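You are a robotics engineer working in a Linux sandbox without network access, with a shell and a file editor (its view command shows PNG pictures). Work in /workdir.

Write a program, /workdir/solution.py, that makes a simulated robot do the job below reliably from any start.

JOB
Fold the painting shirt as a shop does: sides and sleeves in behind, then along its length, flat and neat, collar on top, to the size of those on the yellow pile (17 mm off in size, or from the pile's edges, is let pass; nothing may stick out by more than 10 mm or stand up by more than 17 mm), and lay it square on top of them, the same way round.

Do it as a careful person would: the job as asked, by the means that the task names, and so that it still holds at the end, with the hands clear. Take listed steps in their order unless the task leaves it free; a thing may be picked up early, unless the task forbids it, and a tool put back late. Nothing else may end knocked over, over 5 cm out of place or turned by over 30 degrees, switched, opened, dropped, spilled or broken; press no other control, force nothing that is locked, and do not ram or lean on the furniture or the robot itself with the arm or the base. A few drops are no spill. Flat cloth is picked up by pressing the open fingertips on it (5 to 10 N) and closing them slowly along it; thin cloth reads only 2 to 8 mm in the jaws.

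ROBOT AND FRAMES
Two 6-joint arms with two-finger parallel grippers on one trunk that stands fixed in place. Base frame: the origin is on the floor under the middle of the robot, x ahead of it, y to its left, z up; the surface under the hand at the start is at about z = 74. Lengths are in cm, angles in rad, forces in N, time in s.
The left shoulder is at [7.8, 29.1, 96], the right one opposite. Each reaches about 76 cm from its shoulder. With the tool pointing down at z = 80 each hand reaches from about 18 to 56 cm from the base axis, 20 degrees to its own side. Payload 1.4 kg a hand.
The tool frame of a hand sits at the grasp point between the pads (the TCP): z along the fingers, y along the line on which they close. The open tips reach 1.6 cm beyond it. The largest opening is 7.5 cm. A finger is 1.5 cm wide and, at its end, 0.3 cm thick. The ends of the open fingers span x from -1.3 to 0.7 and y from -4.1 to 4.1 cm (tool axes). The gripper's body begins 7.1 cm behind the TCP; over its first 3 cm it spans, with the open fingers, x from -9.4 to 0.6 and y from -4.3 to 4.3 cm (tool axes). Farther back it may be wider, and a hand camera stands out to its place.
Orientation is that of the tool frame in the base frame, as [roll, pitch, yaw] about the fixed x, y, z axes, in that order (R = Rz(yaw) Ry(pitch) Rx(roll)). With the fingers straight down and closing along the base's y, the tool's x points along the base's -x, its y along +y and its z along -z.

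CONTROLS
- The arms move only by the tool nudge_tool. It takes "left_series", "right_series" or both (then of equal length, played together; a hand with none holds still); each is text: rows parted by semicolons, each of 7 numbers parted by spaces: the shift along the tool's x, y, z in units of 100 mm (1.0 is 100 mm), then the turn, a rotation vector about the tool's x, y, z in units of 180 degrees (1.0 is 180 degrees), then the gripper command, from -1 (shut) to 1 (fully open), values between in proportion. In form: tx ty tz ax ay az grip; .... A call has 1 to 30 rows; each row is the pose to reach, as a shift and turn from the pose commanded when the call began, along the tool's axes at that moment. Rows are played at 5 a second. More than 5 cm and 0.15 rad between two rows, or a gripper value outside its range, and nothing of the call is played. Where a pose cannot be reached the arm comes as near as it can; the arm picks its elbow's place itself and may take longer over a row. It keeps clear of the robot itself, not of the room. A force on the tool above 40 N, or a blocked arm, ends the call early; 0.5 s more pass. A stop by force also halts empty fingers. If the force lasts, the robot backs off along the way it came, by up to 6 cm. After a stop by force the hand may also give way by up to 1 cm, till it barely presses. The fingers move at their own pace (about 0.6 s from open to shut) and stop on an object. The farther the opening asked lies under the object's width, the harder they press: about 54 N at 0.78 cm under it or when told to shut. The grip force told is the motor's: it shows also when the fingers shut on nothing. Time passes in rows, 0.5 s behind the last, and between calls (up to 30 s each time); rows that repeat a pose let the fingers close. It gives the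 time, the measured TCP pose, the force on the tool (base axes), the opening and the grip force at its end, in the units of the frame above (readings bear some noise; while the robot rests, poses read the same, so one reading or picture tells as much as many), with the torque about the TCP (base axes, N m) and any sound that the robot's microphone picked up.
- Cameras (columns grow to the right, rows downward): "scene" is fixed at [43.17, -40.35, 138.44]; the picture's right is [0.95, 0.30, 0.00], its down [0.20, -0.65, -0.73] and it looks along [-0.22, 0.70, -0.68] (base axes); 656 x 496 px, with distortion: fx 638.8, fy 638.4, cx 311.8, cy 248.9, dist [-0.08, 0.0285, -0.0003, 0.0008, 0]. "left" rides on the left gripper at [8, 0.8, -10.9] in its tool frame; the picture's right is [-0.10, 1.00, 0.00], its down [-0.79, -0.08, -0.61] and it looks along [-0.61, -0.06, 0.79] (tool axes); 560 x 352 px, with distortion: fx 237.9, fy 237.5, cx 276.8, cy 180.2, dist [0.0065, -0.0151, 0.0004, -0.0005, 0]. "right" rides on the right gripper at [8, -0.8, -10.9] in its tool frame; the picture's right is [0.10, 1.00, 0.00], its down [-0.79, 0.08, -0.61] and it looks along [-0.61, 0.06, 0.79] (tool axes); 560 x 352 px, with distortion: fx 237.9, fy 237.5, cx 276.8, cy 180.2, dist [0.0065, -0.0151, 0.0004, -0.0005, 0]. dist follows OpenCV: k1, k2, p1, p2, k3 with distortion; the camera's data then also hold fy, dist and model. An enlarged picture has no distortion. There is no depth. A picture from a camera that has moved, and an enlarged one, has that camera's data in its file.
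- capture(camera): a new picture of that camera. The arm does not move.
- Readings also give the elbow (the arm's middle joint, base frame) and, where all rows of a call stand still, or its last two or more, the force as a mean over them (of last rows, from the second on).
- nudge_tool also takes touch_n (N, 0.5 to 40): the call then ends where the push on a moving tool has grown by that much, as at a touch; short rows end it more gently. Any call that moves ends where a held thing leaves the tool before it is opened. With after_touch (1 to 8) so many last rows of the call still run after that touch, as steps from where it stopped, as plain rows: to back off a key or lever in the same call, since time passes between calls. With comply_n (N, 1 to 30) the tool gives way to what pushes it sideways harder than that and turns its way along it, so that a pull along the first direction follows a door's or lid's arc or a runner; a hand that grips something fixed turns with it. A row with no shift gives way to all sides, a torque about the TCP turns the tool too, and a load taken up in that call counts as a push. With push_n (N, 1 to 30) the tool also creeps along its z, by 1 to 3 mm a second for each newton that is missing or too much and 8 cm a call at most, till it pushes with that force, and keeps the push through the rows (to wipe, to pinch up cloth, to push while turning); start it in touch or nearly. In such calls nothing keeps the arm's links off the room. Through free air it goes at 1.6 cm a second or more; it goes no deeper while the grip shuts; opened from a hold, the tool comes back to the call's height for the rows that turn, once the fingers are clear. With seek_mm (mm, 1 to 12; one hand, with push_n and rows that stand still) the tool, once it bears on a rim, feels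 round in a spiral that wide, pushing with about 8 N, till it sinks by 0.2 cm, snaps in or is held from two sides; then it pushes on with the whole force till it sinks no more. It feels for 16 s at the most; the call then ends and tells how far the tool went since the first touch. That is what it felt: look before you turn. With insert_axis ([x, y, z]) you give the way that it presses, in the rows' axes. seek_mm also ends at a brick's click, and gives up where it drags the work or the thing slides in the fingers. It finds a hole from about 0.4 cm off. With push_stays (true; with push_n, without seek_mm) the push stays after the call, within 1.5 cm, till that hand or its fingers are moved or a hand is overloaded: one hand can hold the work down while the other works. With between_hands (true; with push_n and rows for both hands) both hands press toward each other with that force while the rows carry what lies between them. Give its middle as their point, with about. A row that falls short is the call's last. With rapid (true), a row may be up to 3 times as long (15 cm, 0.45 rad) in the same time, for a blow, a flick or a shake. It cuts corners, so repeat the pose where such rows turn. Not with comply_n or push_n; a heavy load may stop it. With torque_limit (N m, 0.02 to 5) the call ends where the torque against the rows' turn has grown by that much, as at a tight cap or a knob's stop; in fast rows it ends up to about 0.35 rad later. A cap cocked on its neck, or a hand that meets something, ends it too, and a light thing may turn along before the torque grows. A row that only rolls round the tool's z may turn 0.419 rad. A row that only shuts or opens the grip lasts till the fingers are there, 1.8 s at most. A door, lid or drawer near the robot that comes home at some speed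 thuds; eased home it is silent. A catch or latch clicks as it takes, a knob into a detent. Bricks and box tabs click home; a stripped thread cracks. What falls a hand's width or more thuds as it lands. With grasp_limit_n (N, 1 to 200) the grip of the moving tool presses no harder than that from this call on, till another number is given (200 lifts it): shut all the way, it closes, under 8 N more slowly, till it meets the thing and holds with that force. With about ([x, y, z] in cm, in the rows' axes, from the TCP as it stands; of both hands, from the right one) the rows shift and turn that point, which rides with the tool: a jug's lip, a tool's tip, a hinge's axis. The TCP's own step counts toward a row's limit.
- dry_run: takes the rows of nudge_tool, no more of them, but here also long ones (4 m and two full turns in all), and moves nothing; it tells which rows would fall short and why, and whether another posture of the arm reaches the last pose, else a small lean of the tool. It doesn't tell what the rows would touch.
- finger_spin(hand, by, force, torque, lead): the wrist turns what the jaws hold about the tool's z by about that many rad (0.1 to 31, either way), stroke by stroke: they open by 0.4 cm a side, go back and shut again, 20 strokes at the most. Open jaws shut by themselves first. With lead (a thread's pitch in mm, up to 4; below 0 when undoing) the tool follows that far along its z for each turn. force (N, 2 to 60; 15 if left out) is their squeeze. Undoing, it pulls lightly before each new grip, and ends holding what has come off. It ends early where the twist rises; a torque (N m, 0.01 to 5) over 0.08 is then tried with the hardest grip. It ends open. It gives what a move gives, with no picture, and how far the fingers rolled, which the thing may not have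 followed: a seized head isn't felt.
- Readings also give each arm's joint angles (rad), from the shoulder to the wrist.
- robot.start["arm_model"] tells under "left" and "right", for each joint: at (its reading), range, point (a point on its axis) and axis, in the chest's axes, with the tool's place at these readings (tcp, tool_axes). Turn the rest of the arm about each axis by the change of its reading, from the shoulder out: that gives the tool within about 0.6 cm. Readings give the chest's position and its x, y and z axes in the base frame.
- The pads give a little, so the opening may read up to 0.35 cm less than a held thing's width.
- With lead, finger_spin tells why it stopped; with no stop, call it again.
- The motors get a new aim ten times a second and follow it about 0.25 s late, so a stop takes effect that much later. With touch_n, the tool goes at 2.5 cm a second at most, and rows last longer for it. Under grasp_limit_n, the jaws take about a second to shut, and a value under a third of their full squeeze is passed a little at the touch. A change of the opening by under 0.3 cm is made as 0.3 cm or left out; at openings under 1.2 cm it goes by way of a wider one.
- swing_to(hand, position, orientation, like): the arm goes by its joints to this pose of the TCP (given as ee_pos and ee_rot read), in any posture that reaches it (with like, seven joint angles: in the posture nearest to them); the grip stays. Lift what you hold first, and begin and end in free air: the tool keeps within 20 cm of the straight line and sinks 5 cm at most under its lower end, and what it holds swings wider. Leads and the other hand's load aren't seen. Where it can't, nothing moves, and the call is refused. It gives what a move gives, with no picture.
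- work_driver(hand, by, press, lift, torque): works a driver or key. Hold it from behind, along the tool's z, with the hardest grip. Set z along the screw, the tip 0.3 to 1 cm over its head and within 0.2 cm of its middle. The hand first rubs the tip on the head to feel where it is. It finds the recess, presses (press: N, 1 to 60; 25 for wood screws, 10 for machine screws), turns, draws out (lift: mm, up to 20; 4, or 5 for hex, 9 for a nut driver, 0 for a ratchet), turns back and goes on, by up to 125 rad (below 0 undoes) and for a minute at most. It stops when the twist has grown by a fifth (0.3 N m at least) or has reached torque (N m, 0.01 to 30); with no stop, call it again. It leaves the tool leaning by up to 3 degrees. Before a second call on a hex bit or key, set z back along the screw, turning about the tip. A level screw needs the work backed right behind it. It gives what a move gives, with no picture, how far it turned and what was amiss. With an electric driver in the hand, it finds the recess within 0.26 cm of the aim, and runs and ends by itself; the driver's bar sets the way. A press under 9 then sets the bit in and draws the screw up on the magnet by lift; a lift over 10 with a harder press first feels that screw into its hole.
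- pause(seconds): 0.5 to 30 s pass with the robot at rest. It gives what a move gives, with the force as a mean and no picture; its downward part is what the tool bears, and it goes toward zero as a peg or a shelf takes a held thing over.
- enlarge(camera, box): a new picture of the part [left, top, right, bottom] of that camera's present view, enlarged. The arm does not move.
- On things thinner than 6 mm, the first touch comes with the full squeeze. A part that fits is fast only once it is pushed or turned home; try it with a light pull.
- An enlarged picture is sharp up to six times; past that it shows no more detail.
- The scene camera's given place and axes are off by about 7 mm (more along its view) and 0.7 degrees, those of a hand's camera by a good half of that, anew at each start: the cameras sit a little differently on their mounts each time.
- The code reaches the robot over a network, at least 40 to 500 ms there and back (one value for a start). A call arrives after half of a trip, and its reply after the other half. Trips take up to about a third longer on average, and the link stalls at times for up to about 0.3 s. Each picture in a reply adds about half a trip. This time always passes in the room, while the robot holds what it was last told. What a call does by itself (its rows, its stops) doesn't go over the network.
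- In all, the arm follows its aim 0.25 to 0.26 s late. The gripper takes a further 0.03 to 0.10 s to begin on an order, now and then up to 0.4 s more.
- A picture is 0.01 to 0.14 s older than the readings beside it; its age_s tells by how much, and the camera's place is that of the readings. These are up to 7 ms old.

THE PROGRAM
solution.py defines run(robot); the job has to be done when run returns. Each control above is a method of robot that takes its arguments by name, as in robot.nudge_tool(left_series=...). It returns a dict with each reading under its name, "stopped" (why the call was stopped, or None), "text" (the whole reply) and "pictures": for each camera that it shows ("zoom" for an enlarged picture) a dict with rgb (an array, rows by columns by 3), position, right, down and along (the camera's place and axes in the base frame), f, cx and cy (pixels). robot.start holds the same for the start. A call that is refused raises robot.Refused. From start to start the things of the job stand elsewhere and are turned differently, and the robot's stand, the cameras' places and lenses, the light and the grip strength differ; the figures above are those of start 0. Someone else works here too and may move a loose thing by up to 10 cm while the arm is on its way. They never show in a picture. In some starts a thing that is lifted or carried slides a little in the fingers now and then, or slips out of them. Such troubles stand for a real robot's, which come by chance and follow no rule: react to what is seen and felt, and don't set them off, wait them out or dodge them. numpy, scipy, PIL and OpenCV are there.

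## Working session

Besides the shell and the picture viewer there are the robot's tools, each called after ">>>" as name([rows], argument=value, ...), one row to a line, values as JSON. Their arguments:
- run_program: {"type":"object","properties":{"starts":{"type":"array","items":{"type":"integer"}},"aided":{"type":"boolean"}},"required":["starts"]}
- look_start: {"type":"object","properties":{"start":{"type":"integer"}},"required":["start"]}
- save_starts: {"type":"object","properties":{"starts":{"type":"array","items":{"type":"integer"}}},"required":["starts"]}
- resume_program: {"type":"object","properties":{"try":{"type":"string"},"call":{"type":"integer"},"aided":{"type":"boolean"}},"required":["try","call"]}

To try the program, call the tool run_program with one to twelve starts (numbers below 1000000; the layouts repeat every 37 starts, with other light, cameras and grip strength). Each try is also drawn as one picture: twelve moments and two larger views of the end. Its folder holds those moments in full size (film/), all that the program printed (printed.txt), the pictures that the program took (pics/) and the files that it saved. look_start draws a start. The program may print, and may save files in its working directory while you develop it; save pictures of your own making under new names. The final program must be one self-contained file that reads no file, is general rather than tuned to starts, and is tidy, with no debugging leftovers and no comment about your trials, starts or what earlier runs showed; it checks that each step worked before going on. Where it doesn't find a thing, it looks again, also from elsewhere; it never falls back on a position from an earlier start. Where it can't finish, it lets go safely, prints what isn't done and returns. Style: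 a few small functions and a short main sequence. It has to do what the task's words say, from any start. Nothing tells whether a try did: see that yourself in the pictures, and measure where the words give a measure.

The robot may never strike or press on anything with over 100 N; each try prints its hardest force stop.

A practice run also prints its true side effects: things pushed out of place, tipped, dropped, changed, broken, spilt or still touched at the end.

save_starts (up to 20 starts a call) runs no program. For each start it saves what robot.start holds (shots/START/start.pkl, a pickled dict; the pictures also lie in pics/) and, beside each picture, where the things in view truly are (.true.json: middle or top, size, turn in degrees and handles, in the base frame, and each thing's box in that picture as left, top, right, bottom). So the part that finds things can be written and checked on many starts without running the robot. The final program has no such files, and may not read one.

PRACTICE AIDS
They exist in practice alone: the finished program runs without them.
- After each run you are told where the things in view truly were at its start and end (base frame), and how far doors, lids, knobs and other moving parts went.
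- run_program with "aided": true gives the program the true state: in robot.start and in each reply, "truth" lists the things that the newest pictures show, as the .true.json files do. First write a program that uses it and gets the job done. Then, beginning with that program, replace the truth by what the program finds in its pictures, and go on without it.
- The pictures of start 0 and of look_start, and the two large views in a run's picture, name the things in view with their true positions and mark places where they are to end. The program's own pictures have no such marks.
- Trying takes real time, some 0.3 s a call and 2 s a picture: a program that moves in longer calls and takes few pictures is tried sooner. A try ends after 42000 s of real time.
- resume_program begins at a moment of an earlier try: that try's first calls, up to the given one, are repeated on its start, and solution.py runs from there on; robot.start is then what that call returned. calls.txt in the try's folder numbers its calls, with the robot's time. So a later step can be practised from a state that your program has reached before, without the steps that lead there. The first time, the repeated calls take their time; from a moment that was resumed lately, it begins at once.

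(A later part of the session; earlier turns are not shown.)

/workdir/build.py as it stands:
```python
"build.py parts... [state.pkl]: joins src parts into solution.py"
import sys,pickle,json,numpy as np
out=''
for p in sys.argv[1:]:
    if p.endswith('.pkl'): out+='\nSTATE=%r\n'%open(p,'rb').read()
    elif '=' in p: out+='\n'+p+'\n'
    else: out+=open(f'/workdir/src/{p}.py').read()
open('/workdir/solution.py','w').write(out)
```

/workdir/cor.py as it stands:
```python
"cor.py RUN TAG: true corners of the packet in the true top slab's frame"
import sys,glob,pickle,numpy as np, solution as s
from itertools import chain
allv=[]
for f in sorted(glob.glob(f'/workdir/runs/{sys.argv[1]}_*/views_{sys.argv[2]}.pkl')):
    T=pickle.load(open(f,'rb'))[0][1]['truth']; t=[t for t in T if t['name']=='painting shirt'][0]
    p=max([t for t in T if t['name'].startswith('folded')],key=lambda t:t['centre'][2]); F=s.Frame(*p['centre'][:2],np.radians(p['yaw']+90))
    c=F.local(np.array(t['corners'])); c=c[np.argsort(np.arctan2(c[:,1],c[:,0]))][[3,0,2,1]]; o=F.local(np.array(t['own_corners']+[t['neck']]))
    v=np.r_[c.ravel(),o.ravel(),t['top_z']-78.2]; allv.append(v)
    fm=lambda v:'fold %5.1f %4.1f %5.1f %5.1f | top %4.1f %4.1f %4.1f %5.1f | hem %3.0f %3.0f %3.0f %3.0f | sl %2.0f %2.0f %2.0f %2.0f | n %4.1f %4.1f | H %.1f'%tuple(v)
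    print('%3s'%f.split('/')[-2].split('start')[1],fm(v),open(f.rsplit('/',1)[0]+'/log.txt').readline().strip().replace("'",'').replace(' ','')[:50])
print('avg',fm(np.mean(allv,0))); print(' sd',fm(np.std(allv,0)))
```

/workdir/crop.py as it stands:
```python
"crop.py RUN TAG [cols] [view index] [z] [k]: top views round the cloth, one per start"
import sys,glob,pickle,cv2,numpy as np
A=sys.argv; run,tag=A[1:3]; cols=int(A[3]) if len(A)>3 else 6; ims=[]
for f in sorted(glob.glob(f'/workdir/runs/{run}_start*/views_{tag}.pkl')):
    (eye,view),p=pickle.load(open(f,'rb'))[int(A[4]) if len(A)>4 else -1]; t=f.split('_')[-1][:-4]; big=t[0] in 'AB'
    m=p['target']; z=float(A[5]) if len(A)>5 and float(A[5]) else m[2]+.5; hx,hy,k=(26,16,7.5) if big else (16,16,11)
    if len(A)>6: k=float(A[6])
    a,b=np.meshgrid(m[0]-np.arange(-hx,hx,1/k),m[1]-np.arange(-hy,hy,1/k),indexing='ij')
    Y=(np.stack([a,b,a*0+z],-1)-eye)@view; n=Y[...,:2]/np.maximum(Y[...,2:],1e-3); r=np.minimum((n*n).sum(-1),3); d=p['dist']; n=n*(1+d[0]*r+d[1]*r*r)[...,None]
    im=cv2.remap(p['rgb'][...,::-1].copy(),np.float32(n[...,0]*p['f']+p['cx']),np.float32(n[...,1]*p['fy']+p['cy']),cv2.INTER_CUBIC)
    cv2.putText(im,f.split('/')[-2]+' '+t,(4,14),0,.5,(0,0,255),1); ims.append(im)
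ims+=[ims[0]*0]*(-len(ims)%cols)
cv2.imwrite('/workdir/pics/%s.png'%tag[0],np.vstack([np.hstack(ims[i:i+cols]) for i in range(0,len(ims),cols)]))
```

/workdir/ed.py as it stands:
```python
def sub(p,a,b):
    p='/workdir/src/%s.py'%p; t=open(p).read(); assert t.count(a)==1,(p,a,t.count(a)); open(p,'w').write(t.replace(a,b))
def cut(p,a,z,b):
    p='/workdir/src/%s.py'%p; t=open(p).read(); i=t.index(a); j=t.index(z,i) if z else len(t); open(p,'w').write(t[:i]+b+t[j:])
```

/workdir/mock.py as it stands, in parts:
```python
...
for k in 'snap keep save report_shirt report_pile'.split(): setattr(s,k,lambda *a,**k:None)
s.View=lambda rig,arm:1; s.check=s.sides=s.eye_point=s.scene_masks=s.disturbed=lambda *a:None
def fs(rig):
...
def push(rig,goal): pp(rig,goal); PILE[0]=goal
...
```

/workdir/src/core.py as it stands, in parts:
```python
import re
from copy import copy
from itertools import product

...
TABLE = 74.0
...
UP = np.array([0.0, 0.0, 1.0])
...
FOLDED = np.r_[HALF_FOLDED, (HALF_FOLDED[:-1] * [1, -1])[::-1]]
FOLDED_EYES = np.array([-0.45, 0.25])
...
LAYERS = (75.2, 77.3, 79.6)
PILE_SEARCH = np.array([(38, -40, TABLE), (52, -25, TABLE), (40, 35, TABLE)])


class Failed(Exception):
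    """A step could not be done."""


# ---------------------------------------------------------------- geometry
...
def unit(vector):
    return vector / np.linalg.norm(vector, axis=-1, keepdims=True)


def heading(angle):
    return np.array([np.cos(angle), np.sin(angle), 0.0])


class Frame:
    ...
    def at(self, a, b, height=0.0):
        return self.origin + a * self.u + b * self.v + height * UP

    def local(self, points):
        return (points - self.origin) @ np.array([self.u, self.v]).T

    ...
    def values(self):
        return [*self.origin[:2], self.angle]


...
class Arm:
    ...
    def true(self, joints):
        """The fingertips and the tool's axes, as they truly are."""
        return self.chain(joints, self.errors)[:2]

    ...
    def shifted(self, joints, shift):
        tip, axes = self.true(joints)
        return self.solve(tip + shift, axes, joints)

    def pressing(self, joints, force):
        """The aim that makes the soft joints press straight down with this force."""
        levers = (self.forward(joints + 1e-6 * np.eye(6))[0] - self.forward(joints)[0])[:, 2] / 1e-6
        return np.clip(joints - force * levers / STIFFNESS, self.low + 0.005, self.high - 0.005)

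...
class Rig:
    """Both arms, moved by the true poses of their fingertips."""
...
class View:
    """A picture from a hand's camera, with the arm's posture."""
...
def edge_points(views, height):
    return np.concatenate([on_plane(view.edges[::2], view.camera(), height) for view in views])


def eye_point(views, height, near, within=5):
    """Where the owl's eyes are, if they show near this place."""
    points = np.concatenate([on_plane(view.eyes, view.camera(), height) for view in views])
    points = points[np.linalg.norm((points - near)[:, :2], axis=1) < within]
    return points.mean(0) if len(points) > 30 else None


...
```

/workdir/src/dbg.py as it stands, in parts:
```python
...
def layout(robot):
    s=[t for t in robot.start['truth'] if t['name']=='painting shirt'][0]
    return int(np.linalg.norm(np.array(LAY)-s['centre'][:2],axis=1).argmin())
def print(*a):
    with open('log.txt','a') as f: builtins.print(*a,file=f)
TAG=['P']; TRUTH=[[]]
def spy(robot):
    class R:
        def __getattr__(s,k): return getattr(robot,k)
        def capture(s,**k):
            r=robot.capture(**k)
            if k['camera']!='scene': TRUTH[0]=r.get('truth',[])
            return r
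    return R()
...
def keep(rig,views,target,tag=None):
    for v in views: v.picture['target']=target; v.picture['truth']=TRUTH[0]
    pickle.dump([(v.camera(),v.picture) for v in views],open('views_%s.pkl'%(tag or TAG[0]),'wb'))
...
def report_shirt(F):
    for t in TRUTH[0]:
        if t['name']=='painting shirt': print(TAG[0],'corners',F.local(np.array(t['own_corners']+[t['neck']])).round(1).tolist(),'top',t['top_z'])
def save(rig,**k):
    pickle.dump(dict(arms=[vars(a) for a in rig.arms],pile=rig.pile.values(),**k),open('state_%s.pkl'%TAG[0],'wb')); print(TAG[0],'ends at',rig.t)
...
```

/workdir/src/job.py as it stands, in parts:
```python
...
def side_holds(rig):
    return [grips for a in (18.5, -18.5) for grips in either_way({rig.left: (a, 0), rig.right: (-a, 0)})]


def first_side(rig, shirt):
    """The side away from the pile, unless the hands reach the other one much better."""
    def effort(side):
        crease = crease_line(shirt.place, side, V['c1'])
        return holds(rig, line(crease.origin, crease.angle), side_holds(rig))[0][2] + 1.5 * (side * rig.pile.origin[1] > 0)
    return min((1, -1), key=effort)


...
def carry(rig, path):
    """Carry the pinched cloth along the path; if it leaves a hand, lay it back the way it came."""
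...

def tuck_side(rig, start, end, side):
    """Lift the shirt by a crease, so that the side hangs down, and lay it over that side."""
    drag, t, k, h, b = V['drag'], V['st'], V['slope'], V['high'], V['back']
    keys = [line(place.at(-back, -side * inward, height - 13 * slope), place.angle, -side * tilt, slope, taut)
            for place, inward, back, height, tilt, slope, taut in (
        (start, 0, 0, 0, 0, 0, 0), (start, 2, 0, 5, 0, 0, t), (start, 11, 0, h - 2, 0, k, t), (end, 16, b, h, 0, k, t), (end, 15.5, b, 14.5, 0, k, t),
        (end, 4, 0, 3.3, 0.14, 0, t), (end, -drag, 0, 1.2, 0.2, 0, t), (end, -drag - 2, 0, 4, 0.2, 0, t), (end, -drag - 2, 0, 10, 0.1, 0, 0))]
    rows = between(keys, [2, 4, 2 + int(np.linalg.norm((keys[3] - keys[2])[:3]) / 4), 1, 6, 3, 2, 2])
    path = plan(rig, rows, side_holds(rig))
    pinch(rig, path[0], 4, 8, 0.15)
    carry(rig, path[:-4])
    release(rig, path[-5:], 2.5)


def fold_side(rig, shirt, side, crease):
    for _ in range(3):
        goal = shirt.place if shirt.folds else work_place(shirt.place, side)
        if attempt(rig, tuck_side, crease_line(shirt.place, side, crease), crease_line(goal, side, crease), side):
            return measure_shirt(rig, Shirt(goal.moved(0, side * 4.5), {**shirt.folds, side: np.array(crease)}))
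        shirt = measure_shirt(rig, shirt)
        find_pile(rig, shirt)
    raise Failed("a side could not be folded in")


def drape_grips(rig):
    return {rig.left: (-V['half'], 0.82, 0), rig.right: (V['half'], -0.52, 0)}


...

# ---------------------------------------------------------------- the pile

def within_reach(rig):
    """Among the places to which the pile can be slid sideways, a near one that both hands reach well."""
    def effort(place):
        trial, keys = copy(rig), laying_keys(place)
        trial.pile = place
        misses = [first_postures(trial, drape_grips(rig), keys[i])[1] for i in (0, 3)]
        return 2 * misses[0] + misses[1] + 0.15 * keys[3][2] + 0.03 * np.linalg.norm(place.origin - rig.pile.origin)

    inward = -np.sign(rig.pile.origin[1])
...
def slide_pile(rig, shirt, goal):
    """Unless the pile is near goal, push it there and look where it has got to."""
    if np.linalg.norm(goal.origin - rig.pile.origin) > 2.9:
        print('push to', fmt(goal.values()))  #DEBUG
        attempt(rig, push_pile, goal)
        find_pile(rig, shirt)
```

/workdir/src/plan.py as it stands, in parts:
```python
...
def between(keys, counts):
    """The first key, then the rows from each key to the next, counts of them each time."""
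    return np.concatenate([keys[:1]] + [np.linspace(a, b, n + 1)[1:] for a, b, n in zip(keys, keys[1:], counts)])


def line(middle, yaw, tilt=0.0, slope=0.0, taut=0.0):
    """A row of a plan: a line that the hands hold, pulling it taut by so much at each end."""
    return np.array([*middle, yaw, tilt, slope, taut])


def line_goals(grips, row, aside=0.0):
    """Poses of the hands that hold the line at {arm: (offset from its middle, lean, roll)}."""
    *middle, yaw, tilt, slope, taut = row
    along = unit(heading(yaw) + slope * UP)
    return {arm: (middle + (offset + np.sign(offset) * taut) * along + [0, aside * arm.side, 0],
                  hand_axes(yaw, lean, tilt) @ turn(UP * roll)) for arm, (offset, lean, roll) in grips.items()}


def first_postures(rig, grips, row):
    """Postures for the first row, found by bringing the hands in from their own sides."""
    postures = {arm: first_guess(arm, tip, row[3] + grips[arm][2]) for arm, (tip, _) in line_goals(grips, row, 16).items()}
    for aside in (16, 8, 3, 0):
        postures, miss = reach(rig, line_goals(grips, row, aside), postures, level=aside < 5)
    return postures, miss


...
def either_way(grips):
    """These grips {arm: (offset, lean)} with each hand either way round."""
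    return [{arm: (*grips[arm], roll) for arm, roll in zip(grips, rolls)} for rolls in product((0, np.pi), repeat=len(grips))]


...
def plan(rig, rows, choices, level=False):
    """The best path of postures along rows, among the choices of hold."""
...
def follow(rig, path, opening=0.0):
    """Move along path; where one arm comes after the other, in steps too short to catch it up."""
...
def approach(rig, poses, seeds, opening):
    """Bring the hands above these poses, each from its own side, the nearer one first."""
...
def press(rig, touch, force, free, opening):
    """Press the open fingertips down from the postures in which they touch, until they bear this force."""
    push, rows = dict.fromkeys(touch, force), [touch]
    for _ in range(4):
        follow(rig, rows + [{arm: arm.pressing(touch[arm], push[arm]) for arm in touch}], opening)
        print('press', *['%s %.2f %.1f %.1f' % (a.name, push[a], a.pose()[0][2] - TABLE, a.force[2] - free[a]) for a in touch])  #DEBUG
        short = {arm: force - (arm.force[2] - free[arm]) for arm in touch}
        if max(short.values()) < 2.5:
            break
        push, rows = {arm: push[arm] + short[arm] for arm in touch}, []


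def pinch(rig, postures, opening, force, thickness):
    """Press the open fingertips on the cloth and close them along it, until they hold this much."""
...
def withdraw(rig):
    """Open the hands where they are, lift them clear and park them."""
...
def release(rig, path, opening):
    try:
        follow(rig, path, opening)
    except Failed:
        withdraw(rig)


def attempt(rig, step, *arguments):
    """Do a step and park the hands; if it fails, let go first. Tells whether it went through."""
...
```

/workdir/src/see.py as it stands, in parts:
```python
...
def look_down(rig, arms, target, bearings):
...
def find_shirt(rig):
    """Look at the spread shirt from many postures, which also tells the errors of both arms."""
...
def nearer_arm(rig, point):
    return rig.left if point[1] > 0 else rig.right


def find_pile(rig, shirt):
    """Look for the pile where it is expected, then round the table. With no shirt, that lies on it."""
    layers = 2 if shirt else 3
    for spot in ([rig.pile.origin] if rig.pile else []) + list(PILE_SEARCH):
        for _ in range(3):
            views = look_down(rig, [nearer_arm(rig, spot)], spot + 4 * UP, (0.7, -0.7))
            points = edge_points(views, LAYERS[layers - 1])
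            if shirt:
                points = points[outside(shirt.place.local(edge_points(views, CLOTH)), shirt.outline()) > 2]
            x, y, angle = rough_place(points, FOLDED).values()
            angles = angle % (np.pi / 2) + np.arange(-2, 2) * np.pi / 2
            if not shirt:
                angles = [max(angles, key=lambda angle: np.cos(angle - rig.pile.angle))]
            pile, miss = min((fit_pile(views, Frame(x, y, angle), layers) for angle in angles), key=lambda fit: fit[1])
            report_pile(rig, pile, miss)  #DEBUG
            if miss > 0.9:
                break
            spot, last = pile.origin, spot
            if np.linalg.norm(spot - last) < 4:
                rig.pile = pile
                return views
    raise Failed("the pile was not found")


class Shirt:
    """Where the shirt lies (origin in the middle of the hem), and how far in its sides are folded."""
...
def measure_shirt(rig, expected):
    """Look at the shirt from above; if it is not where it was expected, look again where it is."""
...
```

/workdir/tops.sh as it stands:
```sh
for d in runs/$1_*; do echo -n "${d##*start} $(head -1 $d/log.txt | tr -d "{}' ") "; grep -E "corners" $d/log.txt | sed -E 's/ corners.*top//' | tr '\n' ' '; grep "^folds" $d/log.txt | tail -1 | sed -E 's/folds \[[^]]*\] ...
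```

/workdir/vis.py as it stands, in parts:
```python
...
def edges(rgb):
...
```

View /workdir/pics/m.png

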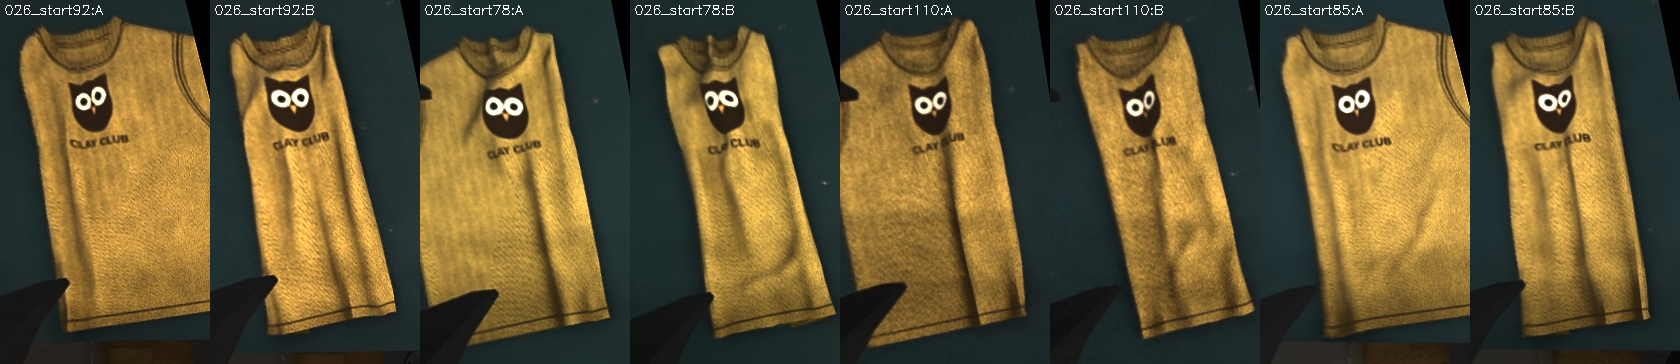

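```bash
cd /workdir; export OMP_NUM_THREADS=1; mkdir -p old/v5; cp src/* old/v5/; python - <<'E'
from ed import *
sub('plan','push, rows = {arm: push[arm] + short[arm] for arm in touch}, []','push, rows = {arm: push[arm] + max(short[arm], 0) for arm in touch}, []')
sub('core','import re\nfrom copy','''"""Fold the painting shirt as a shop does and lay it on the yellow pile.

The shirt stays face up. Each side is lifted by its crease, so that it hangs down and ends behind.
The narrow shirt is then lifted by its middle and laid, doubled, on the pile. If both hands do not
reach the pile, it is slid nearer for this and back afterwards. Lengths are in cm.
"""
import re
from copy''')
sub('core','''PILE_SEARCH = np.array([(38, -40, TABLE), (52, -25, TABLE), (40, 35, TABLE)])
''','''PILE_SEARCH = np.array([(38, -40, TABLE), (52, -25, TABLE), (40, 35, TABLE)])
# The side creases, from the centre line at the hem and at the shoulder; the cross crease, from the hem.
FIRST_CREASE, SECOND_CREASE, CROSS_CREASE = (9.3, 8.6), (8.3, 7.7), 21.7
# Where the folded shirt is pressed flat, from its middle.
PAT_SPOTS = ((5, 4.8), (5, -4.8), (0, -4.8), (0, 4.8), (-5, 4.8), (-5, -4.8), (-9.7, -4.8), (-9.7, 4.8))
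TOLERANCE = 1.7
''')
sub('see','''                rig.pile = pile
                return views''','''                rig.pile = pile
                return''')
sub('job',"V['c1']","FIRST_CREASE")
cut('job','def tuck_side','def fold_side','''def tuck_side(rig, start, end, side):
    """Lift the shirt by a crease, so that the side hangs down, and lay it over that side."""
    drag, h = V['drag'][TAG[0] == 'B'], V['high']
    keys = [line(start.origin, start.angle)]
    keys += [line(place.at(0, -side * inward, height), place.angle, -side * tilt, taut=1) for place, inward, height, tilt in (
        (start, 2, 5, 0), (start, 11, h - 2, 0), (end, h - 2, h, 0), (end, h - 2.5, 14.5, 0), (end, *V['low'], 0.14),
        (end, -drag, 1.2, 0.2), (end, -drag - 2, 4, 0.2), (end, -drag - 2, 10, 0.1))]
    counts = [2, 4, 2 + int(np.linalg.norm((keys[3] - keys[2])[:3]) / 4), 1, 6, 3, 2, 2]
    path = plan(rig, between(keys, counts), side_holds(rig))
    pinch(rig, path[0], V['sw'], 8, 0.15)
    carry(rig, path[:-4])
    release(rig, path[-5:], 2.5)


''')
sub('job','for a in (18.5, -18.5)',"for a in (V['span'], -V['span'])")
cut('job','def drape_grips','# ---------------------------------------------------------------- the pile','''def cross_grips(rig):
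    return {rig.left: (-4, 0.82, 0), rig.right: (4, -0.52, 0)}


def across(place, a, height, tilt):
    return line(place.at(a, 0, height), place.angle - np.pi / 2, tilt, taut=0.7)


def cramped(pile):
    """From 0 to 1: how little room the hands have between the pile and the trunk."""
    return np.clip((35.5 - pile.origin[0]) / 6, 0, 1)


def laying_keys(pile):
    """From high over the pile's collar down to its near edge, and away."""
    end = np.array([-8.9, 6.2, 0.4]) + cramped(pile) * np.array([1.1, 2.5, -0.4])
    low = np.array([-2.8, 9.7, 0.4]) + cramped(pile) * np.array([0, 1, -0.2])
    keys = [(10, 27.5, 0.55), (9.5, 25, 0.55), low, end, end + [-0.7, 3, -0.1], (-7, 14.2, end[2])]
    return [across(pile.moved(0, 0.15), *key) for key in keys]


def lift_doubled(rig, shirt):
    """Lift the narrow shirt by its middle, until it hangs double, and bring it over the pile."""
    left, right = shirt.folds[1], shirt.folds[-1]
    crease = shirt.place.moved(CROSS_CREASE, (left - right).mean() / 2, np.diff(left - right)[0] / 86)
    keys = [line(crease.origin, crease.angle - np.pi / 2), across(crease, 0.8, 4, 0), across(crease, 6, 22, 0.44),
            across(crease, 6, 27.5, 0.55), laying_keys(rig.pile)[0]]
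    path = plan(rig, between(keys, [2, 5, 2, 10]), [cross_grips(rig)])
    pinch(rig, path[0], 7.3, 10, 0.45)
    carry(rig, path)


def owl_offset(rig, expected, height, within):
    """How far from a place on the pile the right hand's camera sees the owl's eyes."""
    view = View(rig, rig.right)
    keep(rig, [view], rig.pile.origin, 'L')  #DEBUG
    eyes = eye_point([view], height, rig.pile.at(*expected), within)
    print('owl', eyes is not None and (rig.pile.local(eyes) - expected).round(1))  #DEBUG
    return np.zeros(2) if eyes is None else rig.pile.local(eyes) - expected


def drape(rig, shirt):
    """Fold the shirt along its length and lay it on the pile; if it comes to lie off it, lay it anew."""
    lift_doubled(rig, shirt)
    moved = owl_offset(rig, FOLDED_EYES, LAYERS[1] + 0.5, 13)
    if np.linalg.norm(moved) > 2.5:
        rig.pile = rig.pile.moved(*moved)
    target, expected = rig.pile, [1.5 * cramped(rig.pile) - 0.9, (shirt.folds[-1] - shirt.folds[1])[1] / 2 - 0.2]
    for tries_left in (2, 1, 0):
        path = plan(rig, between(laying_keys(target), [3, 6, 3, 2, 2]), [cross_grips(rig)])
        follow(rig, path[:-4])
        off = owl_offset(rig, expected, LAYERS[2] + 0.6, 8)
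        report_shirt(rig.pile)  #DEBUG
        if np.linalg.norm(off) < V['guard'][tries_left < 2] or not tries_left:
            break
        follow(rig, path[-6::-1])
        target = target.moved(*-0.8 * off)
    release(rig, path[-5:], 3)


def fold_onto_pile(rig, shirt):
    for _ in range(3):
        for _ in range(2):
            slide_pile(rig, shirt, within_reach(rig))
        TAG[0] = 'N'; save(rig, shirt=(shirt.place.values(), shirt.folds)); TAG[0] = 'L'  #DEBUG
        if attempt(rig, drape, shirt):
            return
        shirt = measure_shirt(rig, shirt)
        find_pile(rig, shirt)
    raise Failed("the shirt could not be laid on the pile")


def pat(rig):
    """Press the folded shirt flat with the open fingertips, spot by spot."""
    arm = nearer_arm(rig, rig.pile.origin)
    spots = [line(rig.pile.at(a, b, 5), rig.pile.angle) for a, b in PAT_SPOTS]
    path = plan(rig, spots, either_way({arm: (0, 0)}), level=True)
    approach(rig, {arm: arm.true(path[0][arm])}, path[0], 5)
    rows = []
    for touch in path:
        above, near, down = shifted(touch, 5.5 * UP), shifted(touch, 1.5 * UP), {arm: arm.pressing(touch[arm], 5)}
        rows += [above, above, near, touch, down, down, near, above, above]
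    follow(rig, rows + [shifted(path[-1], 11 * UP)], 5)


def inspect(rig):
    """Look whether the shirt lies face up on the pile and keeps to its edges."""
    views = look_down(rig, [nearer_arm(rig, rig.pile.origin)], rig.pile.at(0, 0, 5), (0.7, -0.7))
    if eye_point(views, LAYERS[2] + 0.6, rig.pile.origin, 4) is None:
        raise Failed("the shirt does not lie face up in the middle of the pile")
    points = rig.pile.local(edge_points(views, LAYERS[2]))
    beyond = (abs(points) - FOLDED.max(0)).max(1)
    print('inspect', np.percentile(beyond[beyond < 8], [90, 98, 100]).round(1))  #DEBUG
    if np.sum((beyond > TOLERANCE) & (beyond < 8)) > 10:
        raise Failed("the shirt reaches too far over the pile's edge")


''')
sub('job','''        misses = [first_postures(trial, drape_grips(rig), keys[i])[1] for i in (0, 3)]
        return 2 * misses[0] + misses[1] + 0.15 * keys[3][2] + 0.03 * np.linalg.norm(place.origin - rig.pile.origin)
''','''        high, low = (first_postures(trial, cross_grips(rig), keys[i])[1] for i in (0, 3))
        way = np.linalg.norm(place.origin - rig.pile.origin)
        return 2 * high + low + 0.4 * cramped(place) + 0.03 * way + 0.4 * (way > 0)
''')
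sub('plan','''def line(middle, yaw, tilt=0.0, slope=0.0, taut=0.0):''','''def line(middle, yaw, tilt=0.0, taut=0.0):''')
sub('plan','yaw, tilt, slope, taut])','yaw, tilt, taut])')
sub('plan','''    *middle, yaw, tilt, slope, taut = row
    along = unit(heading(yaw) + slope * UP)
    return {arm: (middle + (offset + np.sign(offset) * taut) * along +''','''    *middle, yaw, tilt, taut = row
    return {arm: (middle + (offset + np.sign(offset) * taut) * heading(yaw) +''')
open('src/job.py','a').write('''

def put_pile_back(rig, shirt, home):
    for _ in range(3):
        slide_pile(rig, shirt, home)
    if np.linalg.norm(home.origin - rig.pile.origin) > 4.5:
        raise Failed("the pile is not back in its place")
''')
open('src/main.py','w').write('''

# ----------------------------------------------------------------- the job

@contextmanager
def safely(rig, job):
    try:
        yield
    except (Failed, rig.robot.Refused) as error:
        print("Not done: %s; %s." % (job, error))
        withdraw(rig)


def run(robot):
    rig, home = Rig(robot), None
    with safely(rig, "folding the shirt onto the pile"):
        shirt = Shirt(find_shirt(rig), {})
        find_pile(rig, shirt)
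        side = first_side(rig, shirt)
        TAG[0] = 'A'  #DEBUG
        shirt = fold_side(rig, shirt, side, FIRST_CREASE)
        report_shirt(shirt.place); TAG[0] = 'B'  #DEBUG
        shirt = fold_side(rig, shirt, -side, SECOND_CREASE)
        report_shirt(shirt.place); TAG[0] = 'N'  #DEBUG
        find_pile(rig, shirt)
        home = rig.pile
        fold_onto_pile(rig, shirt)
        shirt = None
        check(rig, 'C')  #DEBUG
        attempt(rig, pat)
        TAG[0] = 'E'  #DEBUG
        inspect(rig)
    extra(rig); TAG[0] = 'D'  #DEBUG
    if home:
        with safely(rig, "putting the pile back"):
            put_pile_back(rig, shirt, home)
''')
sub('core','from copy import copy\n','from contextlib import contextmanager\nfrom copy import copy\n')
open('src/e1.py','w').write('''
V={}
BASE=dict(drag=(2.5,2.5),high=18,low=(4,3.3),sw=4,span=18.5,guard=(1.5,1.5))
R=dict(guard=(0,1.5)); D=dict(drag=(4.5,3.5)); S=dict(span=16.5); H=dict(high=20); L=dict(low=(7,3))
VAR={18:D,4:D,36:H,21:L,5:S,11:S,3:R,22:{**R,**H},14:R,9:{**L,**R},34:S,31:{**D,**L}}
def check(rig,tag):
    TAG[0]=tag; look_down(rig,[rig.right],rig.pile.at(0,0,5),(.7,-.7)); report_shirt(rig.pile)
def extra(rig):
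    global PAT_SPOTS
    report_shirt(rig.pile); old=PAT_SPOTS
    PAT_SPOTS=((-10.5,5.5),(-7.5,5.5),(-10.5,0),(-10.5,-5.5),(-7.5,-5.5)); attempt(rig,pat); check(rig,'S')
    PAT_SPOTS=((-2.5,5.7),(2.5,5.7),(7,5.7),(6,0),(2.5,0),(-2.5,0),(-2.5,-5.7),(2.5,-5.7),(7,-5.7)); attempt(rig,pat); check(rig,'T'); PAT_SPOTS=old
main=run
def run(robot):
    robot=spy(robot); V.update(BASE); V.update(VAR.get(layout(robot),{})); print(VAR.get(layout(robot))); globals().update({k:v for k,v in V.items() if k.isupper()}); t=time.time()
    main(robot); print('real',time.time()-t)
''')
E
sed -i 's/s.check=s.sides=/s.check=s.inspect=s.sides=/' mock.py; sed -i 's/grep FAIL/grep -E "FAIL|Not done"/' tops.sh
python build.py core plan see job main dbg e1; time (python mock.py 18 4 36 > m1.txt & python mock.py 5 11 22 34 > m2.txt; wait); cat m1.txt m2.txt | sed -E 's/travel via[^|]*\|//g'
```

```text
 18 1.6/2.1@23 g2 | 1.5/1.7@9 g2 | push to (45.7 -22.8 12) | 0.0/0.0@19 | 0.6/0.6@0 g5 | 0.1/0.1@3 g8 | 0.0/0.0@2 | 0.0/0.0@1 | 0.0/0.0@8 | push to (46.1 -35.8 -9) | 0.0/0.0@19 | 
 4   1.4/1.9@21 g3 | 1.4/1.6@23 g3 | 0.6/0.6@0 g5 | 0.3/0.3@14 g7 | 0.0/0.0@2 | 0.0/0.0@1 | 0.0/0.0@8 | 
 36 2.0/2.1@3 g2 | 1.2/2.1@9 g4 | push to (41.2 -29.6 18) | 0.4/0.4@0 | 0.6/0.6@0 g5 | 0.2/0.2@0 g8 | 0.0/0.0@2 | 0.0/0.0@1 | 0.0/0.0@8 | push to (44.7 -39.0 23) | 0.0/0.0@17 | 
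 5 1.6/1.9@6 g3 | 1.4/1.6@10 g3 | push to (42.9 -29.5 15) | 0.0/0.1@24 | 0.6/0.6@0 g5 | 0.2/0.2@0 g8 | 0.0/0.0@2 | 0.0/0.0@4 | 0.0/0.0@8 | push to (40.9 -48.4 -27) | 0.0/0.0@24 | 
 11 1.4/1.8@21 g2 | 1.0/1.8@9 g4 | push to (49.0 -21.6 9) | 0.1/0.1@0 | 0.6/0.6@0 g5 | 0.2/0.2@0 g8 | 0.1/0.1@0 | 0.0/0.0@2 | 0.0/0.2@2 | push to (50.6 -31.5 9) | 0.0/0.0@17 | 
 22 1.3/1.4@22 g2 | 1.0/1.7@9 g4 | push to (36.2 -27.4 4) | 0.0/0.0@19 | 0.6/0.6@0 g5 | 0.1/0.1@15 g8 | 0.1/0.1@15 g8 | 0.0/0.0@2 | 0.0/0.0@2 | 0.0/0.0@2 | push to (33.8 -40.2 -25) | 0.0/0.0@19 | 
 34 1.3/1.3@0 g4 | 0.8/1.5@9 g5 | push to (36.7 -27.2 4) | 0.0/0.0@17 | 0.6/0.6@0 g5 | 0.1/0.1@4 g8 | 0.0/0.0@2 | 0.0/0.0@2 | 0.0/0.0@2 | push to (35.5 -37.1 -18) | 0.0/0.0@17 | 
real	1m51.654s
user	2m42.735s
sys	0m0.188s
```

>>> run_program(starts=[129,115,147,132,116,122,114,133,125,120,145,142], aided=true)

```text
start 129: the program ran to its end; ended at 342 s after 189 calls; force stops 0; side effects: none; picture: runs/027_start129/film.png
truly, at the start (base frame, cm): painting shirt middle [52.3, 10.9, 74.2], its own corners (two of the hem, then the upper outer ends) [[27.7, 25.3, 74.2], [30.8, -7.8, 74.2], [66.0, -13.2, 74.3], [61.4, 37.0, 74.3]], the middle of its top edge [72.5, 12.7, 74.2], 100% lying open; folded painting shirt middle [45.1, -35.5, 77.1], turned -97.0 degrees; folded painting shirt middle [46.1, -35.8, 75.0], turned -99.0 degrees
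truly, at the end (base frame, cm): painting shirt middle [44.2, -35.0, 79.4], its own corners (two of the hem, then the upper outer ends) [[54.5, -31.3, 78.6], [51.7, -36.4, 79.0], [47.4, -30.8, 79.5], [45.8, -44.1, 78.3]], the middle of its top edge [55.6, -36.4, 78.3], 25% lying open; folded painting shirt middle [46.0, -34.5, 77.1], turned -99.0 degrees; folded painting shirt middle [46.9, -33.9, 75.0], turned -96.0 degrees

start 115: the program ran to its end; ended at 286 s after 153 calls; force stops 0; side effects: none; picture: runs/027_start115/film.png
truly, at the start (base frame, cm): painting shirt middle [51.6, 15.1, 74.2], its own corners (two of the hem, then the upper outer ends) [[28.1, 31.3, 74.2], [28.8, -2.0, 74.2], [63.6, -9.9, 74.3], [62.6, 40.6, 74.3]], the middle of its top edge [71.9, 15.5, 74.2], 100% lying open; folded painting shirt middle [38.6, -28.6, 77.1], turned -60.0 degrees; folded painting shirt middle [39.2, -28.1, 75.0], turned -62.0 degrees
truly, at the end (base frame, cm): painting shirt middle [37.1, -29.6, 79.3], its own corners (two of the hem, then the upper outer ends) [[43.8, -21.1, 78.6], [47.7, -30.4, 79.2], [35.7, -23.8, 79.1], [42.0, -30.8, 79.4]], the middle of its top edge [47.1, -24.0, 78.3], 27% lying open; folded painting shirt middle [38.6, -28.6, 77.1], turned -60.0 degrees; folded painting shirt middle [39.2, -28.1, 75.0], turned -62.0 degrees

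start 147: the program ran to its end; ended at 379 s after 212 calls; force stops 0; side effects: none; picture: runs/027_start147/film.png
truly, at the start (base frame, cm): painting shirt middle [50.1, 7.2, 74.2], its own corners (two of the hem, then the upper outer ends) [[28.7, 26.0, 74.2], [25.4, -7.2, 74.2], [59.1, -19.1, 74.3], [63.9, 31.1, 74.3]], the middle of its top edge [70.3, 5.2, 74.2], 100% lying open; folded painting shirt middle [44.0, -39.5, 77.1], turned -64.0 degrees; folded painting shirt middle [44.7, -39.0, 75.0], turned -67.0 degrees
truly, at the end (base frame, cm): painting shirt middle [42.6, -41.5, 79.4], its own corners (two of the hem, then the upper outer ends) [[50.3, -34.0, 78.6], [54.2, -43.7, 78.4], [44.5, -39.4, 78.7], [47.5, -45.9, 80.1]], the middle of its top edge [53.0, -37.3, 78.3], 27% lying open; folded painting shirt middle [43.7, -40.2, 77.1], turned -68.0 degrees; folded painting shirt middle [44.4, -39.3, 75.0], turned -67.0 degrees

start 132: the program ran to its end; ended at 292 s after 187 calls; force stops 0; side effects: none; picture: runs/027_start132/film.png
truly, at the start (base frame, cm): painting shirt middle [50.7, 8.5, 74.2], its own corners (two of the hem, then the upper outer ends) [[23.8, 18.1, 74.2], [33.0, -13.9, 74.2], [68.7, -12.6, 74.3], [54.6, 35.8, 74.2]], the middle of its top edge [70.2, 14.1, 74.2], 100% lying open; folded painting shirt middle [41.0, -35.5, 77.1], turned -60.0 degrees; folded painting shirt middle [41.6, -35.0, 75.0], turned -62.0 degrees
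truly, at the end (base frame, cm): painting shirt middle [39.5, -37.6, 79.3], its own corners (two of the hem, then the upper outer ends) [[46.3, -28.8, 78.9], [49.3, -34.8, 79.1], [40.5, -30.3, 80.7], [46.4, -39.8, 79.1]], the middle of its top edge [49.6, -32.4, 78.3], 26% lying open; folded painting shirt middle [41.3, -37.5, 77.1], turned -65.0 degrees; folded painting shirt middle [41.3, -35.7, 75.0], turned -61.0 degrees

start 116: the program ran to its end; ended at 302 s after 192 calls; force stops 0; side effects: none; picture: runs/027_start116/film.png
truly, at the start (base frame, cm): painting shirt middle [52.3, -6.6, 74.2], its own corners (two of the hem, then the upper outer ends) [[27.1, 6.8, 74.2], [31.6, -26.2, 74.2], [67.1, -30.1, 74.3], [60.3, 19.9, 74.3]], the middle of its top edge [72.4, -3.9, 74.2], 100% lying open; folded painting shirt middle [40.0, -48.8, 77.1], turned -114.0 degrees; folded painting shirt middle [40.9, -48.4, 75.0], turned -117.0 degrees
truly, at the end (base frame, cm): painting shirt middle [39.8, -47.2, 79.3], its own corners (two of the hem, then the upper outer ends) [[50.9, -48.1, 78.8], [45.8, -55.0, 78.7], [44.5, -42.5, 79.7], [42.5, -51.5, 78.8]], the middle of its top edge [50.2, -51.6, 78.3], 27% lying open; folded painting shirt middle [41.1, -48.5, 77.1], turned -116.0 degrees; folded painting shirt middle [42.0, -48.3, 75.0], turned -117.0 degrees

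start 122: the program ran to its end; ended at 300 s after 191 calls; force stops 0; side effects: none; picture: runs/027_start122/film.png
truly, at the start (base frame, cm): painting shirt middle [46.8, 12.1, 74.2], its own corners (two of the hem, then the upper outer ends) [[21.6, 25.5, 74.2], [26.1, -7.5, 74.2], [61.6, -11.4, 74.3], [54.8, 38.6, 74.3]], the middle of its top edge [66.9, 14.8, 74.2], 100% lying open; folded painting shirt middle [49.5, -32.7, 77.1], turned -78.0 degrees; folded painting shirt middle [50.6, -31.5, 75.0], turned -81.0 degrees
truly, at the end (base frame, cm): painting shirt middle [47.8, -34.2, 79.2], its own corners (two of the hem, then the upper outer ends) [[55.1, -26.8, 78.7], [56.3, -36.6, 78.5], [53.0, -29.2, 79.9], [53.4, -38.2, 79.2]], the middle of its top edge [59.6, -32.9, 78.3], 29% lying open; folded painting shirt middle [49.2, -34.6, 77.1], turned -87.0 degrees; folded painting shirt middle [50.7, -35.2, 75.0], turned -88.0 degrees

start 114: the program ran to its end; ended at 339 s after 197 calls; force stops 0; side effects: none; picture: runs/027_start114/film.png
truly, at the start (base frame, cm): painting shirt middle [43.5, -10.2, 74.2], its own corners (two of the hem, then the upper outer ends) [[19.5, 5.2, 74.2], [21.3, -28.1, 74.2], [56.4, -34.7, 74.3], [53.6, 15.7, 74.3]], the middle of its top edge [63.8, -9.0, 74.2], 100% lying open; folded painting shirt middle [36.2, -46.3, 77.1], turned -106.0 degrees; folded painting shirt middle [37.2, -46.2, 75.0], turned -108.0 degrees
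truly, at the end (base frame, cm): painting shirt middle [35.7, -44.9, 79.3], its own corners (two of the hem, then the upper outer ends) [[46.4, -42.9, 78.3], [44.1, -53.5, 78.8], [40.8, -40.4, 79.5], [39.6, -51.1, 79.3]], the middle of its top edge [46.5, -48.3, 78.3], 27% lying open; folded painting shirt middle [37.1, -45.7, 77.1], turned -108.0 degrees; folded painting shirt middle [38.0, -45.9, 75.0], turned -109.0 degrees

start 133: the program ran to its end; ended at 338 s after 197 calls; force stops 0; side effects: none; picture: runs/027_start133/film.png
truly, at the start (base frame, cm): painting shirt middle [45.9, 0.9, 74.2], its own corners (two of the hem, then the upper outer ends) [[20.2, 13.3, 74.2], [26.0, -19.5, 74.2], [61.5, -22.0, 74.3], [52.9, 27.7, 74.3]], the middle of its top edge [65.9, 4.4, 74.2], 100% lying open; folded painting shirt middle [32.9, -40.6, 77.1], turned -112.0 degrees; folded painting shirt middle [33.8, -40.2, 75.0], turned -115.0 degrees
truly, at the end (base frame, cm): painting shirt middle [31.1, -38.7, 79.2], its own corners (two of the hem, then the upper outer ends) [[43.4, -35.9, 78.9], [38.2, -47.8, 78.7], [37.0, -35.6, 80.1], [35.9, -43.1, 78.9]], the middle of its top edge [40.7, -44.5, 78.3], 29% lying open; folded painting shirt middle [33.4, -39.4, 77.1], turned -115.0 degrees; folded painting shirt middle [34.3, -40.0, 75.0], turned -115.0 degrees

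start 125: the program ran to its end; ended at 294 s after 209 calls; force stops 0; side effects: none; picture: runs/027_start125/film.png
truly, at the start (base frame, cm): painting shirt middle [47.1, 0.0, 74.2], its own corners (two of the hem, then the upper outer ends) [[21.2, 11.9, 74.2], [27.6, -20.8, 74.2], [63.2, -22.5, 74.3], [53.5, 27.0, 74.3]], the middle of its top edge [67.0, 3.9, 74.2], 100% lying open; folded painting shirt middle [45.3, -45.6, 77.1], turned -114.0 degrees; folded painting shirt middle [46.2, -45.2, 75.0], turned -117.0 degrees
truly, at the end (base frame, cm): painting shirt middle [54.0, -37.5, 77.0], its own corners (two of the hem, then the upper outer ends) [[45.9, -35.2, 75.1], [59.2, -46.9, 76.0], [53.8, -40.0, 77.9], [51.9, -37.9, 78.3]], the middle of its top edge [58.2, -39.0, 74.1], 24% lying open; folded painting shirt middle [46.1, -46.7, 77.1], turned -116.0 degrees; folded painting shirt middle [46.8, -46.7, 75.0], turned -121.0 degrees

start 120: the program ran to its end; ended at 307 s after 205 calls; force stops 0; side effects: none; picture: runs/027_start120/film.png
truly, at the start (base frame, cm): painting shirt middle [44.8, 6.5, 74.2], its own corners (two of the hem, then the upper outer ends) [[23.1, 25.0, 74.2], [20.4, -8.2, 74.2], [54.2, -19.5, 74.3], [58.3, 30.8, 74.3]], the middle of its top edge [65.0, 4.9, 74.2], 100% lying open; folded painting shirt middle [33.3, -33.7, 77.1], turned -81.0 degrees; folded painting shirt middle [34.4, -32.6, 75.0], turned -84.0 degrees
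truly, at the end (base frame, cm): painting shirt middle [31.4, -33.9, 79.4], its own corners (two of the hem, then the upper outer ends) [[41.0, -31.1, 78.6], [41.3, -33.9, 78.6], [34.2, -28.6, 79.9], [36.5, -37.6, 79.5]], the middle of its top edge [42.8, -32.3, 78.3], 26% lying open; folded painting shirt middle [33.1, -33.2, 77.1], turned -84.0 degrees; folded painting shirt middle [34.4, -32.3, 75.0], turned -84.0 degrees

start 145: the program ran to its end; ended at 331 s after 184 calls; force stops 0; side effects: none; picture: runs/027_start145/film.png
truly, at the start (base frame, cm): painting shirt middle [43.5, 11.1, 74.2], its own corners (two of the hem, then the upper outer ends) [[17.1, 22.0, 74.2], [24.8, -10.4, 74.2], [60.5, -10.8, 74.3], [48.9, 38.3, 74.3]], the middle of its top edge [63.2, 15.8, 74.2], 100% lying open; folded painting shirt middle [34.5, -37.1, 77.1], turned -106.0 degrees; folded painting shirt middle [35.5, -37.1, 75.0], turned -109.0 degrees
truly, at the end (base frame, cm): painting shirt middle [32.7, -35.5, 79.1], its own corners (two of the hem, then the upper outer ends) [[45.6, -29.5, 77.2], [39.8, -44.6, 78.7], [38.6, -32.8, 79.4], [36.4, -40.7, 78.7]], the middle of its top edge [42.8, -40.6, 78.3], 29% lying open; folded painting shirt middle [34.4, -36.8, 77.1], turned -114.0 degrees; folded painting shirt middle [35.6, -37.1, 75.0], turned -109.0 degrees

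start 142: the program ran to its end; ended at 282 s after 156 calls; force stops 0; side effects: none; picture: runs/027_start142/film.png
truly, at the start (base frame, cm): painting shirt middle [46.0, 4.4, 74.2], its own corners (two of the hem, then the upper outer ends) [[21.5, 19.0, 74.2], [24.4, -14.2, 74.2], [59.6, -19.8, 74.3], [55.3, 30.5, 74.3]], the middle of its top edge [66.2, 6.1, 74.2], 100% lying open; folded painting shirt middle [37.5, -32.8, 77.1], turned -84.0 degrees; folded painting shirt middle [38.7, -32.0, 75.0], turned -87.0 degrees
truly, at the end (base frame, cm): painting shirt middle [36.1, -32.2, 79.4], its own corners (two of the hem, then the upper outer ends) [[45.8, -27.8, 78.6], [45.1, -33.5, 79.0], [40.3, -26.1, 80.0], [41.8, -36.1, 79.1]], the middle of its top edge [47.5, -29.7, 78.3], 27% lying open; folded painting shirt middle [37.5, -32.8, 77.1], turned -84.0 degrees; folded painting shirt middle [38.7, -32.0, 75.0], turned -87.0 degrees
```

```bash
cd /workdir; export OMP_NUM_THREADS=1; python fin.py 027 E 6 9; python cor.py 027 E; bash tops.sh 027 | sed -E 's/ L [0-9.]+//g' | cut -c1-170; python crop.py 027 B 12 -1 0 4.6; grep -E "STOP|Drawing" runs/027_*/log.txt | grep -v "left the tool" | cut -c1-170; for d in runs/027_*; do echo ${d##*start} $(grep -E "^(owl|inspect)" $d/log.txt); done; sed -n '/N ends/,/E corners/p' runs/027_start125/log.txt | cut -c1-150
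```

```text
114 fold -11.5  7.1 -10.5  -8.2 | top  8.6  9.4  9.4  -7.7 | hem   8   6   9  -5 | sl  2  6  4 -4 | n  9.5  0.4 | H 3.5 {guard:(0,1.5)}
115 fold -10.5  7.9 -11.5  -8.0 | top  9.4  7.9  7.0  -9.1 | hem   8   4   7  -6 | sl -0  6  2 -4 | n  9.4 -0.1 | H 3.4 {drag:(4.5,3.5)}
116 fold -12.1  7.9 -11.2  -8.3 | top  6.6 10.1  9.4  -6.9 | hem   8   5   7  -3 | sl  0  7  3 -2 | n  8.9  1.1 | H 2.9 {span:16.5}
120 fold -11.4  6.8 -11.0  -9.3 | top  7.0  9.3 11.3  -5.6 | hem   8   1   8  -2 | sl  1  4  3 -5 | n  9.1 -0.5 | H 3.3 {low:(7,3),guard:(0,1.5)}
122 fold -11.6  7.5 -11.4  -8.3 | top  7.3 10.2  9.6  -8.4 | hem   6   7   7  -3 | sl  4  5  4 -4 | n  9.8  0.6 | H 3.0 {span:16.5}
129 fold -11.0  7.0 -11.1  -9.3 | top  9.4  6.8  9.5  -7.7 | hem   8   5   6  -1 | sl  0  4  1 -9 | n  8.5 -0.1 | H 3.1 {drag:(4.5,3.5)}
132 fold -11.8  7.9 -11.4  -8.1 | top  7.3 11.0  9.8  -5.9 | hem   8   6   8  -1 | sl  2  7  4 -4 | n  9.2  1.1 | H 3.3 {low:(7,3)}
133 fold -12.0  7.2 -11.9  -9.6 | top  6.9  9.9  7.0 -10.9 | hem   7   8   8  -5 | sl  2  5  4 -2 | n  8.0 -1.3 | H 3.1 {guard:(0,1.5),high:20}
142 fold -11.2  7.1 -11.5  -6.8 | top  8.1 10.5  9.4  -6.9 | hem   8   4   7  -1 | sl  3  6  4 -4 | n  9.7  1.9 | H 3.3 {drag:(4.5,3.5),low:(7,3)}
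145 fold -12.2  7.5 -11.8  -8.9 | top  7.3 11.5  8.8  -8.2 | hem   8  11   8  -5 | sl  2  5  3 -3 | n  8.8 -0.2 | H 2.8 {span:16.5}
147 fold -11.4  8.1 -10.1  -8.9 | top  9.6  7.4  8.0  -8.8 | hem   8   4   8  -7 | sl  1  1  1 -6 | n  9.0 -0.2 | H 3.7 {high:20}
avg fold -11.5  7.5 -11.2  -8.5 | top  8.0  9.5  9.0  -7.8 | hem   8   5   8  -4 | sl  2  5  3 -4 | n  9.1  0.3 | H 3.2
 sd fold   0.5  0.4   0.5   0.7 | top  1.1  1.4  1.2   1.4 | hem   1   2   1   2 | sl  1  2  1  2 | n  0.5  0.8 | H 0.3
114 guard:(0,1.5) A 76.1 B 76.7 C 82.1 E 81.7 S 81.7 T 81.7 [1, -1] [8.4 7.6 9.3 7.2]  left 0.62  right 0.62  
115 drag:(4.5,3.5) A 76.1 B 76.6 C 82.2 E 81.6 S 81.5 T 81.4 [-1, 1] [9.3 7.2 8.7 7.2]  left 0.76  right 0.69  Not done: folding the shirt onto the pile; the shirt reache
116 span:16.5 A 76.5 B 76.6 C 82.0 E 81.1 S 81.1 T 81.0 [1, -1] [8.8 7.7 9.  6.9]  left 0.61  right 0.76  
120 low:(7,3),guard:(0,1.5) A 76.4 B 76.7 C 82.4 E 81.5 S 81.4 T 81.4 [1, -1] [8.3 6.8 9.7 7.1]  left 0.70  right 0.70  
122 span:16.5 A 76.1 B 76.9 C 81.9 E 81.2 S 81.2 T 81.0 [1, -1] [ 8.   8.2 10.1  7.3]  left 0.66  right 0.66  
125 guard:(0,1.5) A 76.0 B 76.6 S 82.6 T 81.8 [1, -1] [10.4  7.6  8.9  7.5]  left 0.63  right 0.73  Not done: folding the shirt onto the pile; the shirt does not lie flat
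129 drag:(4.5,3.5) A 76.3 B 76.6 C 81.9 E 81.3 S 81.3 T 81.3 [1, -1] [8.4 6.1 9.  8.5]  left 0.66  right 0.79  Not done: folding the shirt onto the pile; the shirt reache
132 low:(7,3) A 76.4 B 76.5 C 82.1 E 81.5 S 81.5 T 81.2 [1, -1] [9.7 7.  7.2 7.9]  left 0.71  right 0.71  
133 guard:(0,1.5),high:20 A 76.1 B 76.6 C 82.3 E 81.3 S 81.4 T 81.3 [1, -1] [8.8 9.5 8.9 5.8]  left 0.61  right 0.68  Not done: folding the shirt onto the pile; the shirt
142 drag:(4.5,3.5),low:(7,3) A 75.9 B 76.8 C 82.1 E 81.5 S 81.3 T 81.2 [1, -1] [8.2 5.4 9.1 8.1]  left 0.70  right 0.66  Not done: folding the shirt onto the pile; the sh
145 span:16.5 A 76.1 B 76.6 C 81.7 E 81.0 S 81.0 T 81.0 [1, -1] [9.5 7.8 9.4 7.1]  left 0.86  right 0.64  Not done: folding the shirt onto the pile; the shirt reaches too
147 high:20 A 76.0 B 76.5 C 82.5 E 81.9 S 81.9 T 81.7 [-1, 1] [11.   7.4  7.8  7.5]  left 0.89  right 0.66  
runs/027_start125/log.txt:Drawing back: the hands do not reach
runs/027_start147/log.txt:Drawing back: something was moved
114 owl [ 0.7 -0.8] owl [-0.5 0.6] owl [-0.1 0.3] inspect [1.1 1.4 1.4]
115 owl [ 0.1 -0.8] owl [-0.4 0.1] inspect [0.9 6.7 8. ]
116 owl [ 0.3 -0.7] owl [0.3 1.1] inspect [1.2 1.4 1.4]
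120 owl [ 0.4 -0.3] owl [0.6 1.1] owl [0.3 0.1] inspect [1.2 1.3 1.3]
122 owl [ 1.1 -0.2] owl [0.8 0.5] inspect [1.1 1.7 2.1]
125 owl False owl [ 0.5 -2.1]
129 owl [ 0.9 -0.2] owl [ 0.3 -0.4] inspect [1.1 6.8 7.9]
132 owl [ 0.3 -0.3] owl [0.1 0.5] inspect [1. 1.6 8. ]
133 owl [ 0.7 -0. ] owl [-0.2 0.8] owl [-0.7 0.2] inspect [1.7 1.8 1.8]
142 owl [ 0.6 -0.8] owl [0.2 0.5] inspect [1.3 7.7 8. ]
145 owl [0.7 0.3] owl [-1.3 0.2] inspect [1.4 1.8 2.2]
147 owl [-0.8 -0.2] owl [0.1 1.1] inspect [0.8 0.9 1. ]
N ends at 155.3
plan 1 0.9 2.0 19 2.0 gap 3.7
changed [np.int64(0), np.int64(90)]
press left 10.00 0.1 11.5 right 10.00 -0.1 7.6
shut 168.4 left 0.63 [-0.2 -0.3  0.2] right 0.73 [-0.4  0.1 -0.1]
held [(0.59, [0.3, 0.0, -0.7]), (0.66, [-0.6, 0.1, -0.3])]
owl False
plan 1 3.2 4.1 12 2.7 gap 2.2
owl [ 0.5 -2.1]
L corners [[6.6, 4.1], [2.5, -10.6], [3.4, -2.2], [0.6, -2.4], [7.4, -5.3]] top 84.3
plan 1 2.0 6.2 12 2.8 gap 3.6
Drawing back: the hands do not reach
Not done: folding the shirt onto the pile; the shirt does not lie flat.
L corners [[11.1, 4.7], [7.4, -12.6], [10.7, -4.3], [10.6, -1.9], [13.6, -7.6]] top 82.6
plan 2 0.0 0.0 3 0.0 gap False
S corners [[11.1, 4.7], [7.4, -12.6], [10.7, -4.3], [10.6, -1.9], [13.6, -7.6]] top 82.6
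plan 2 0.0 0.0 1 0.0 gap False
T corners [[11.1, 4.5], [7.4, -12.5], [10.7, -4.3], [10.9, -2.0], [13.6, -7.6]] top 81.8
push to (43.9 -45.9 -24)
plan 2 0.0 0.5 24 0.5 gap False
changed [np.int64(28), np.int64(0)]
pile D (44.9 -47.0 -27) miss 0.31 err (-0.9 -0.8 -1) lower (0.6 0.3 -5)
real 3219.2424232959747
```

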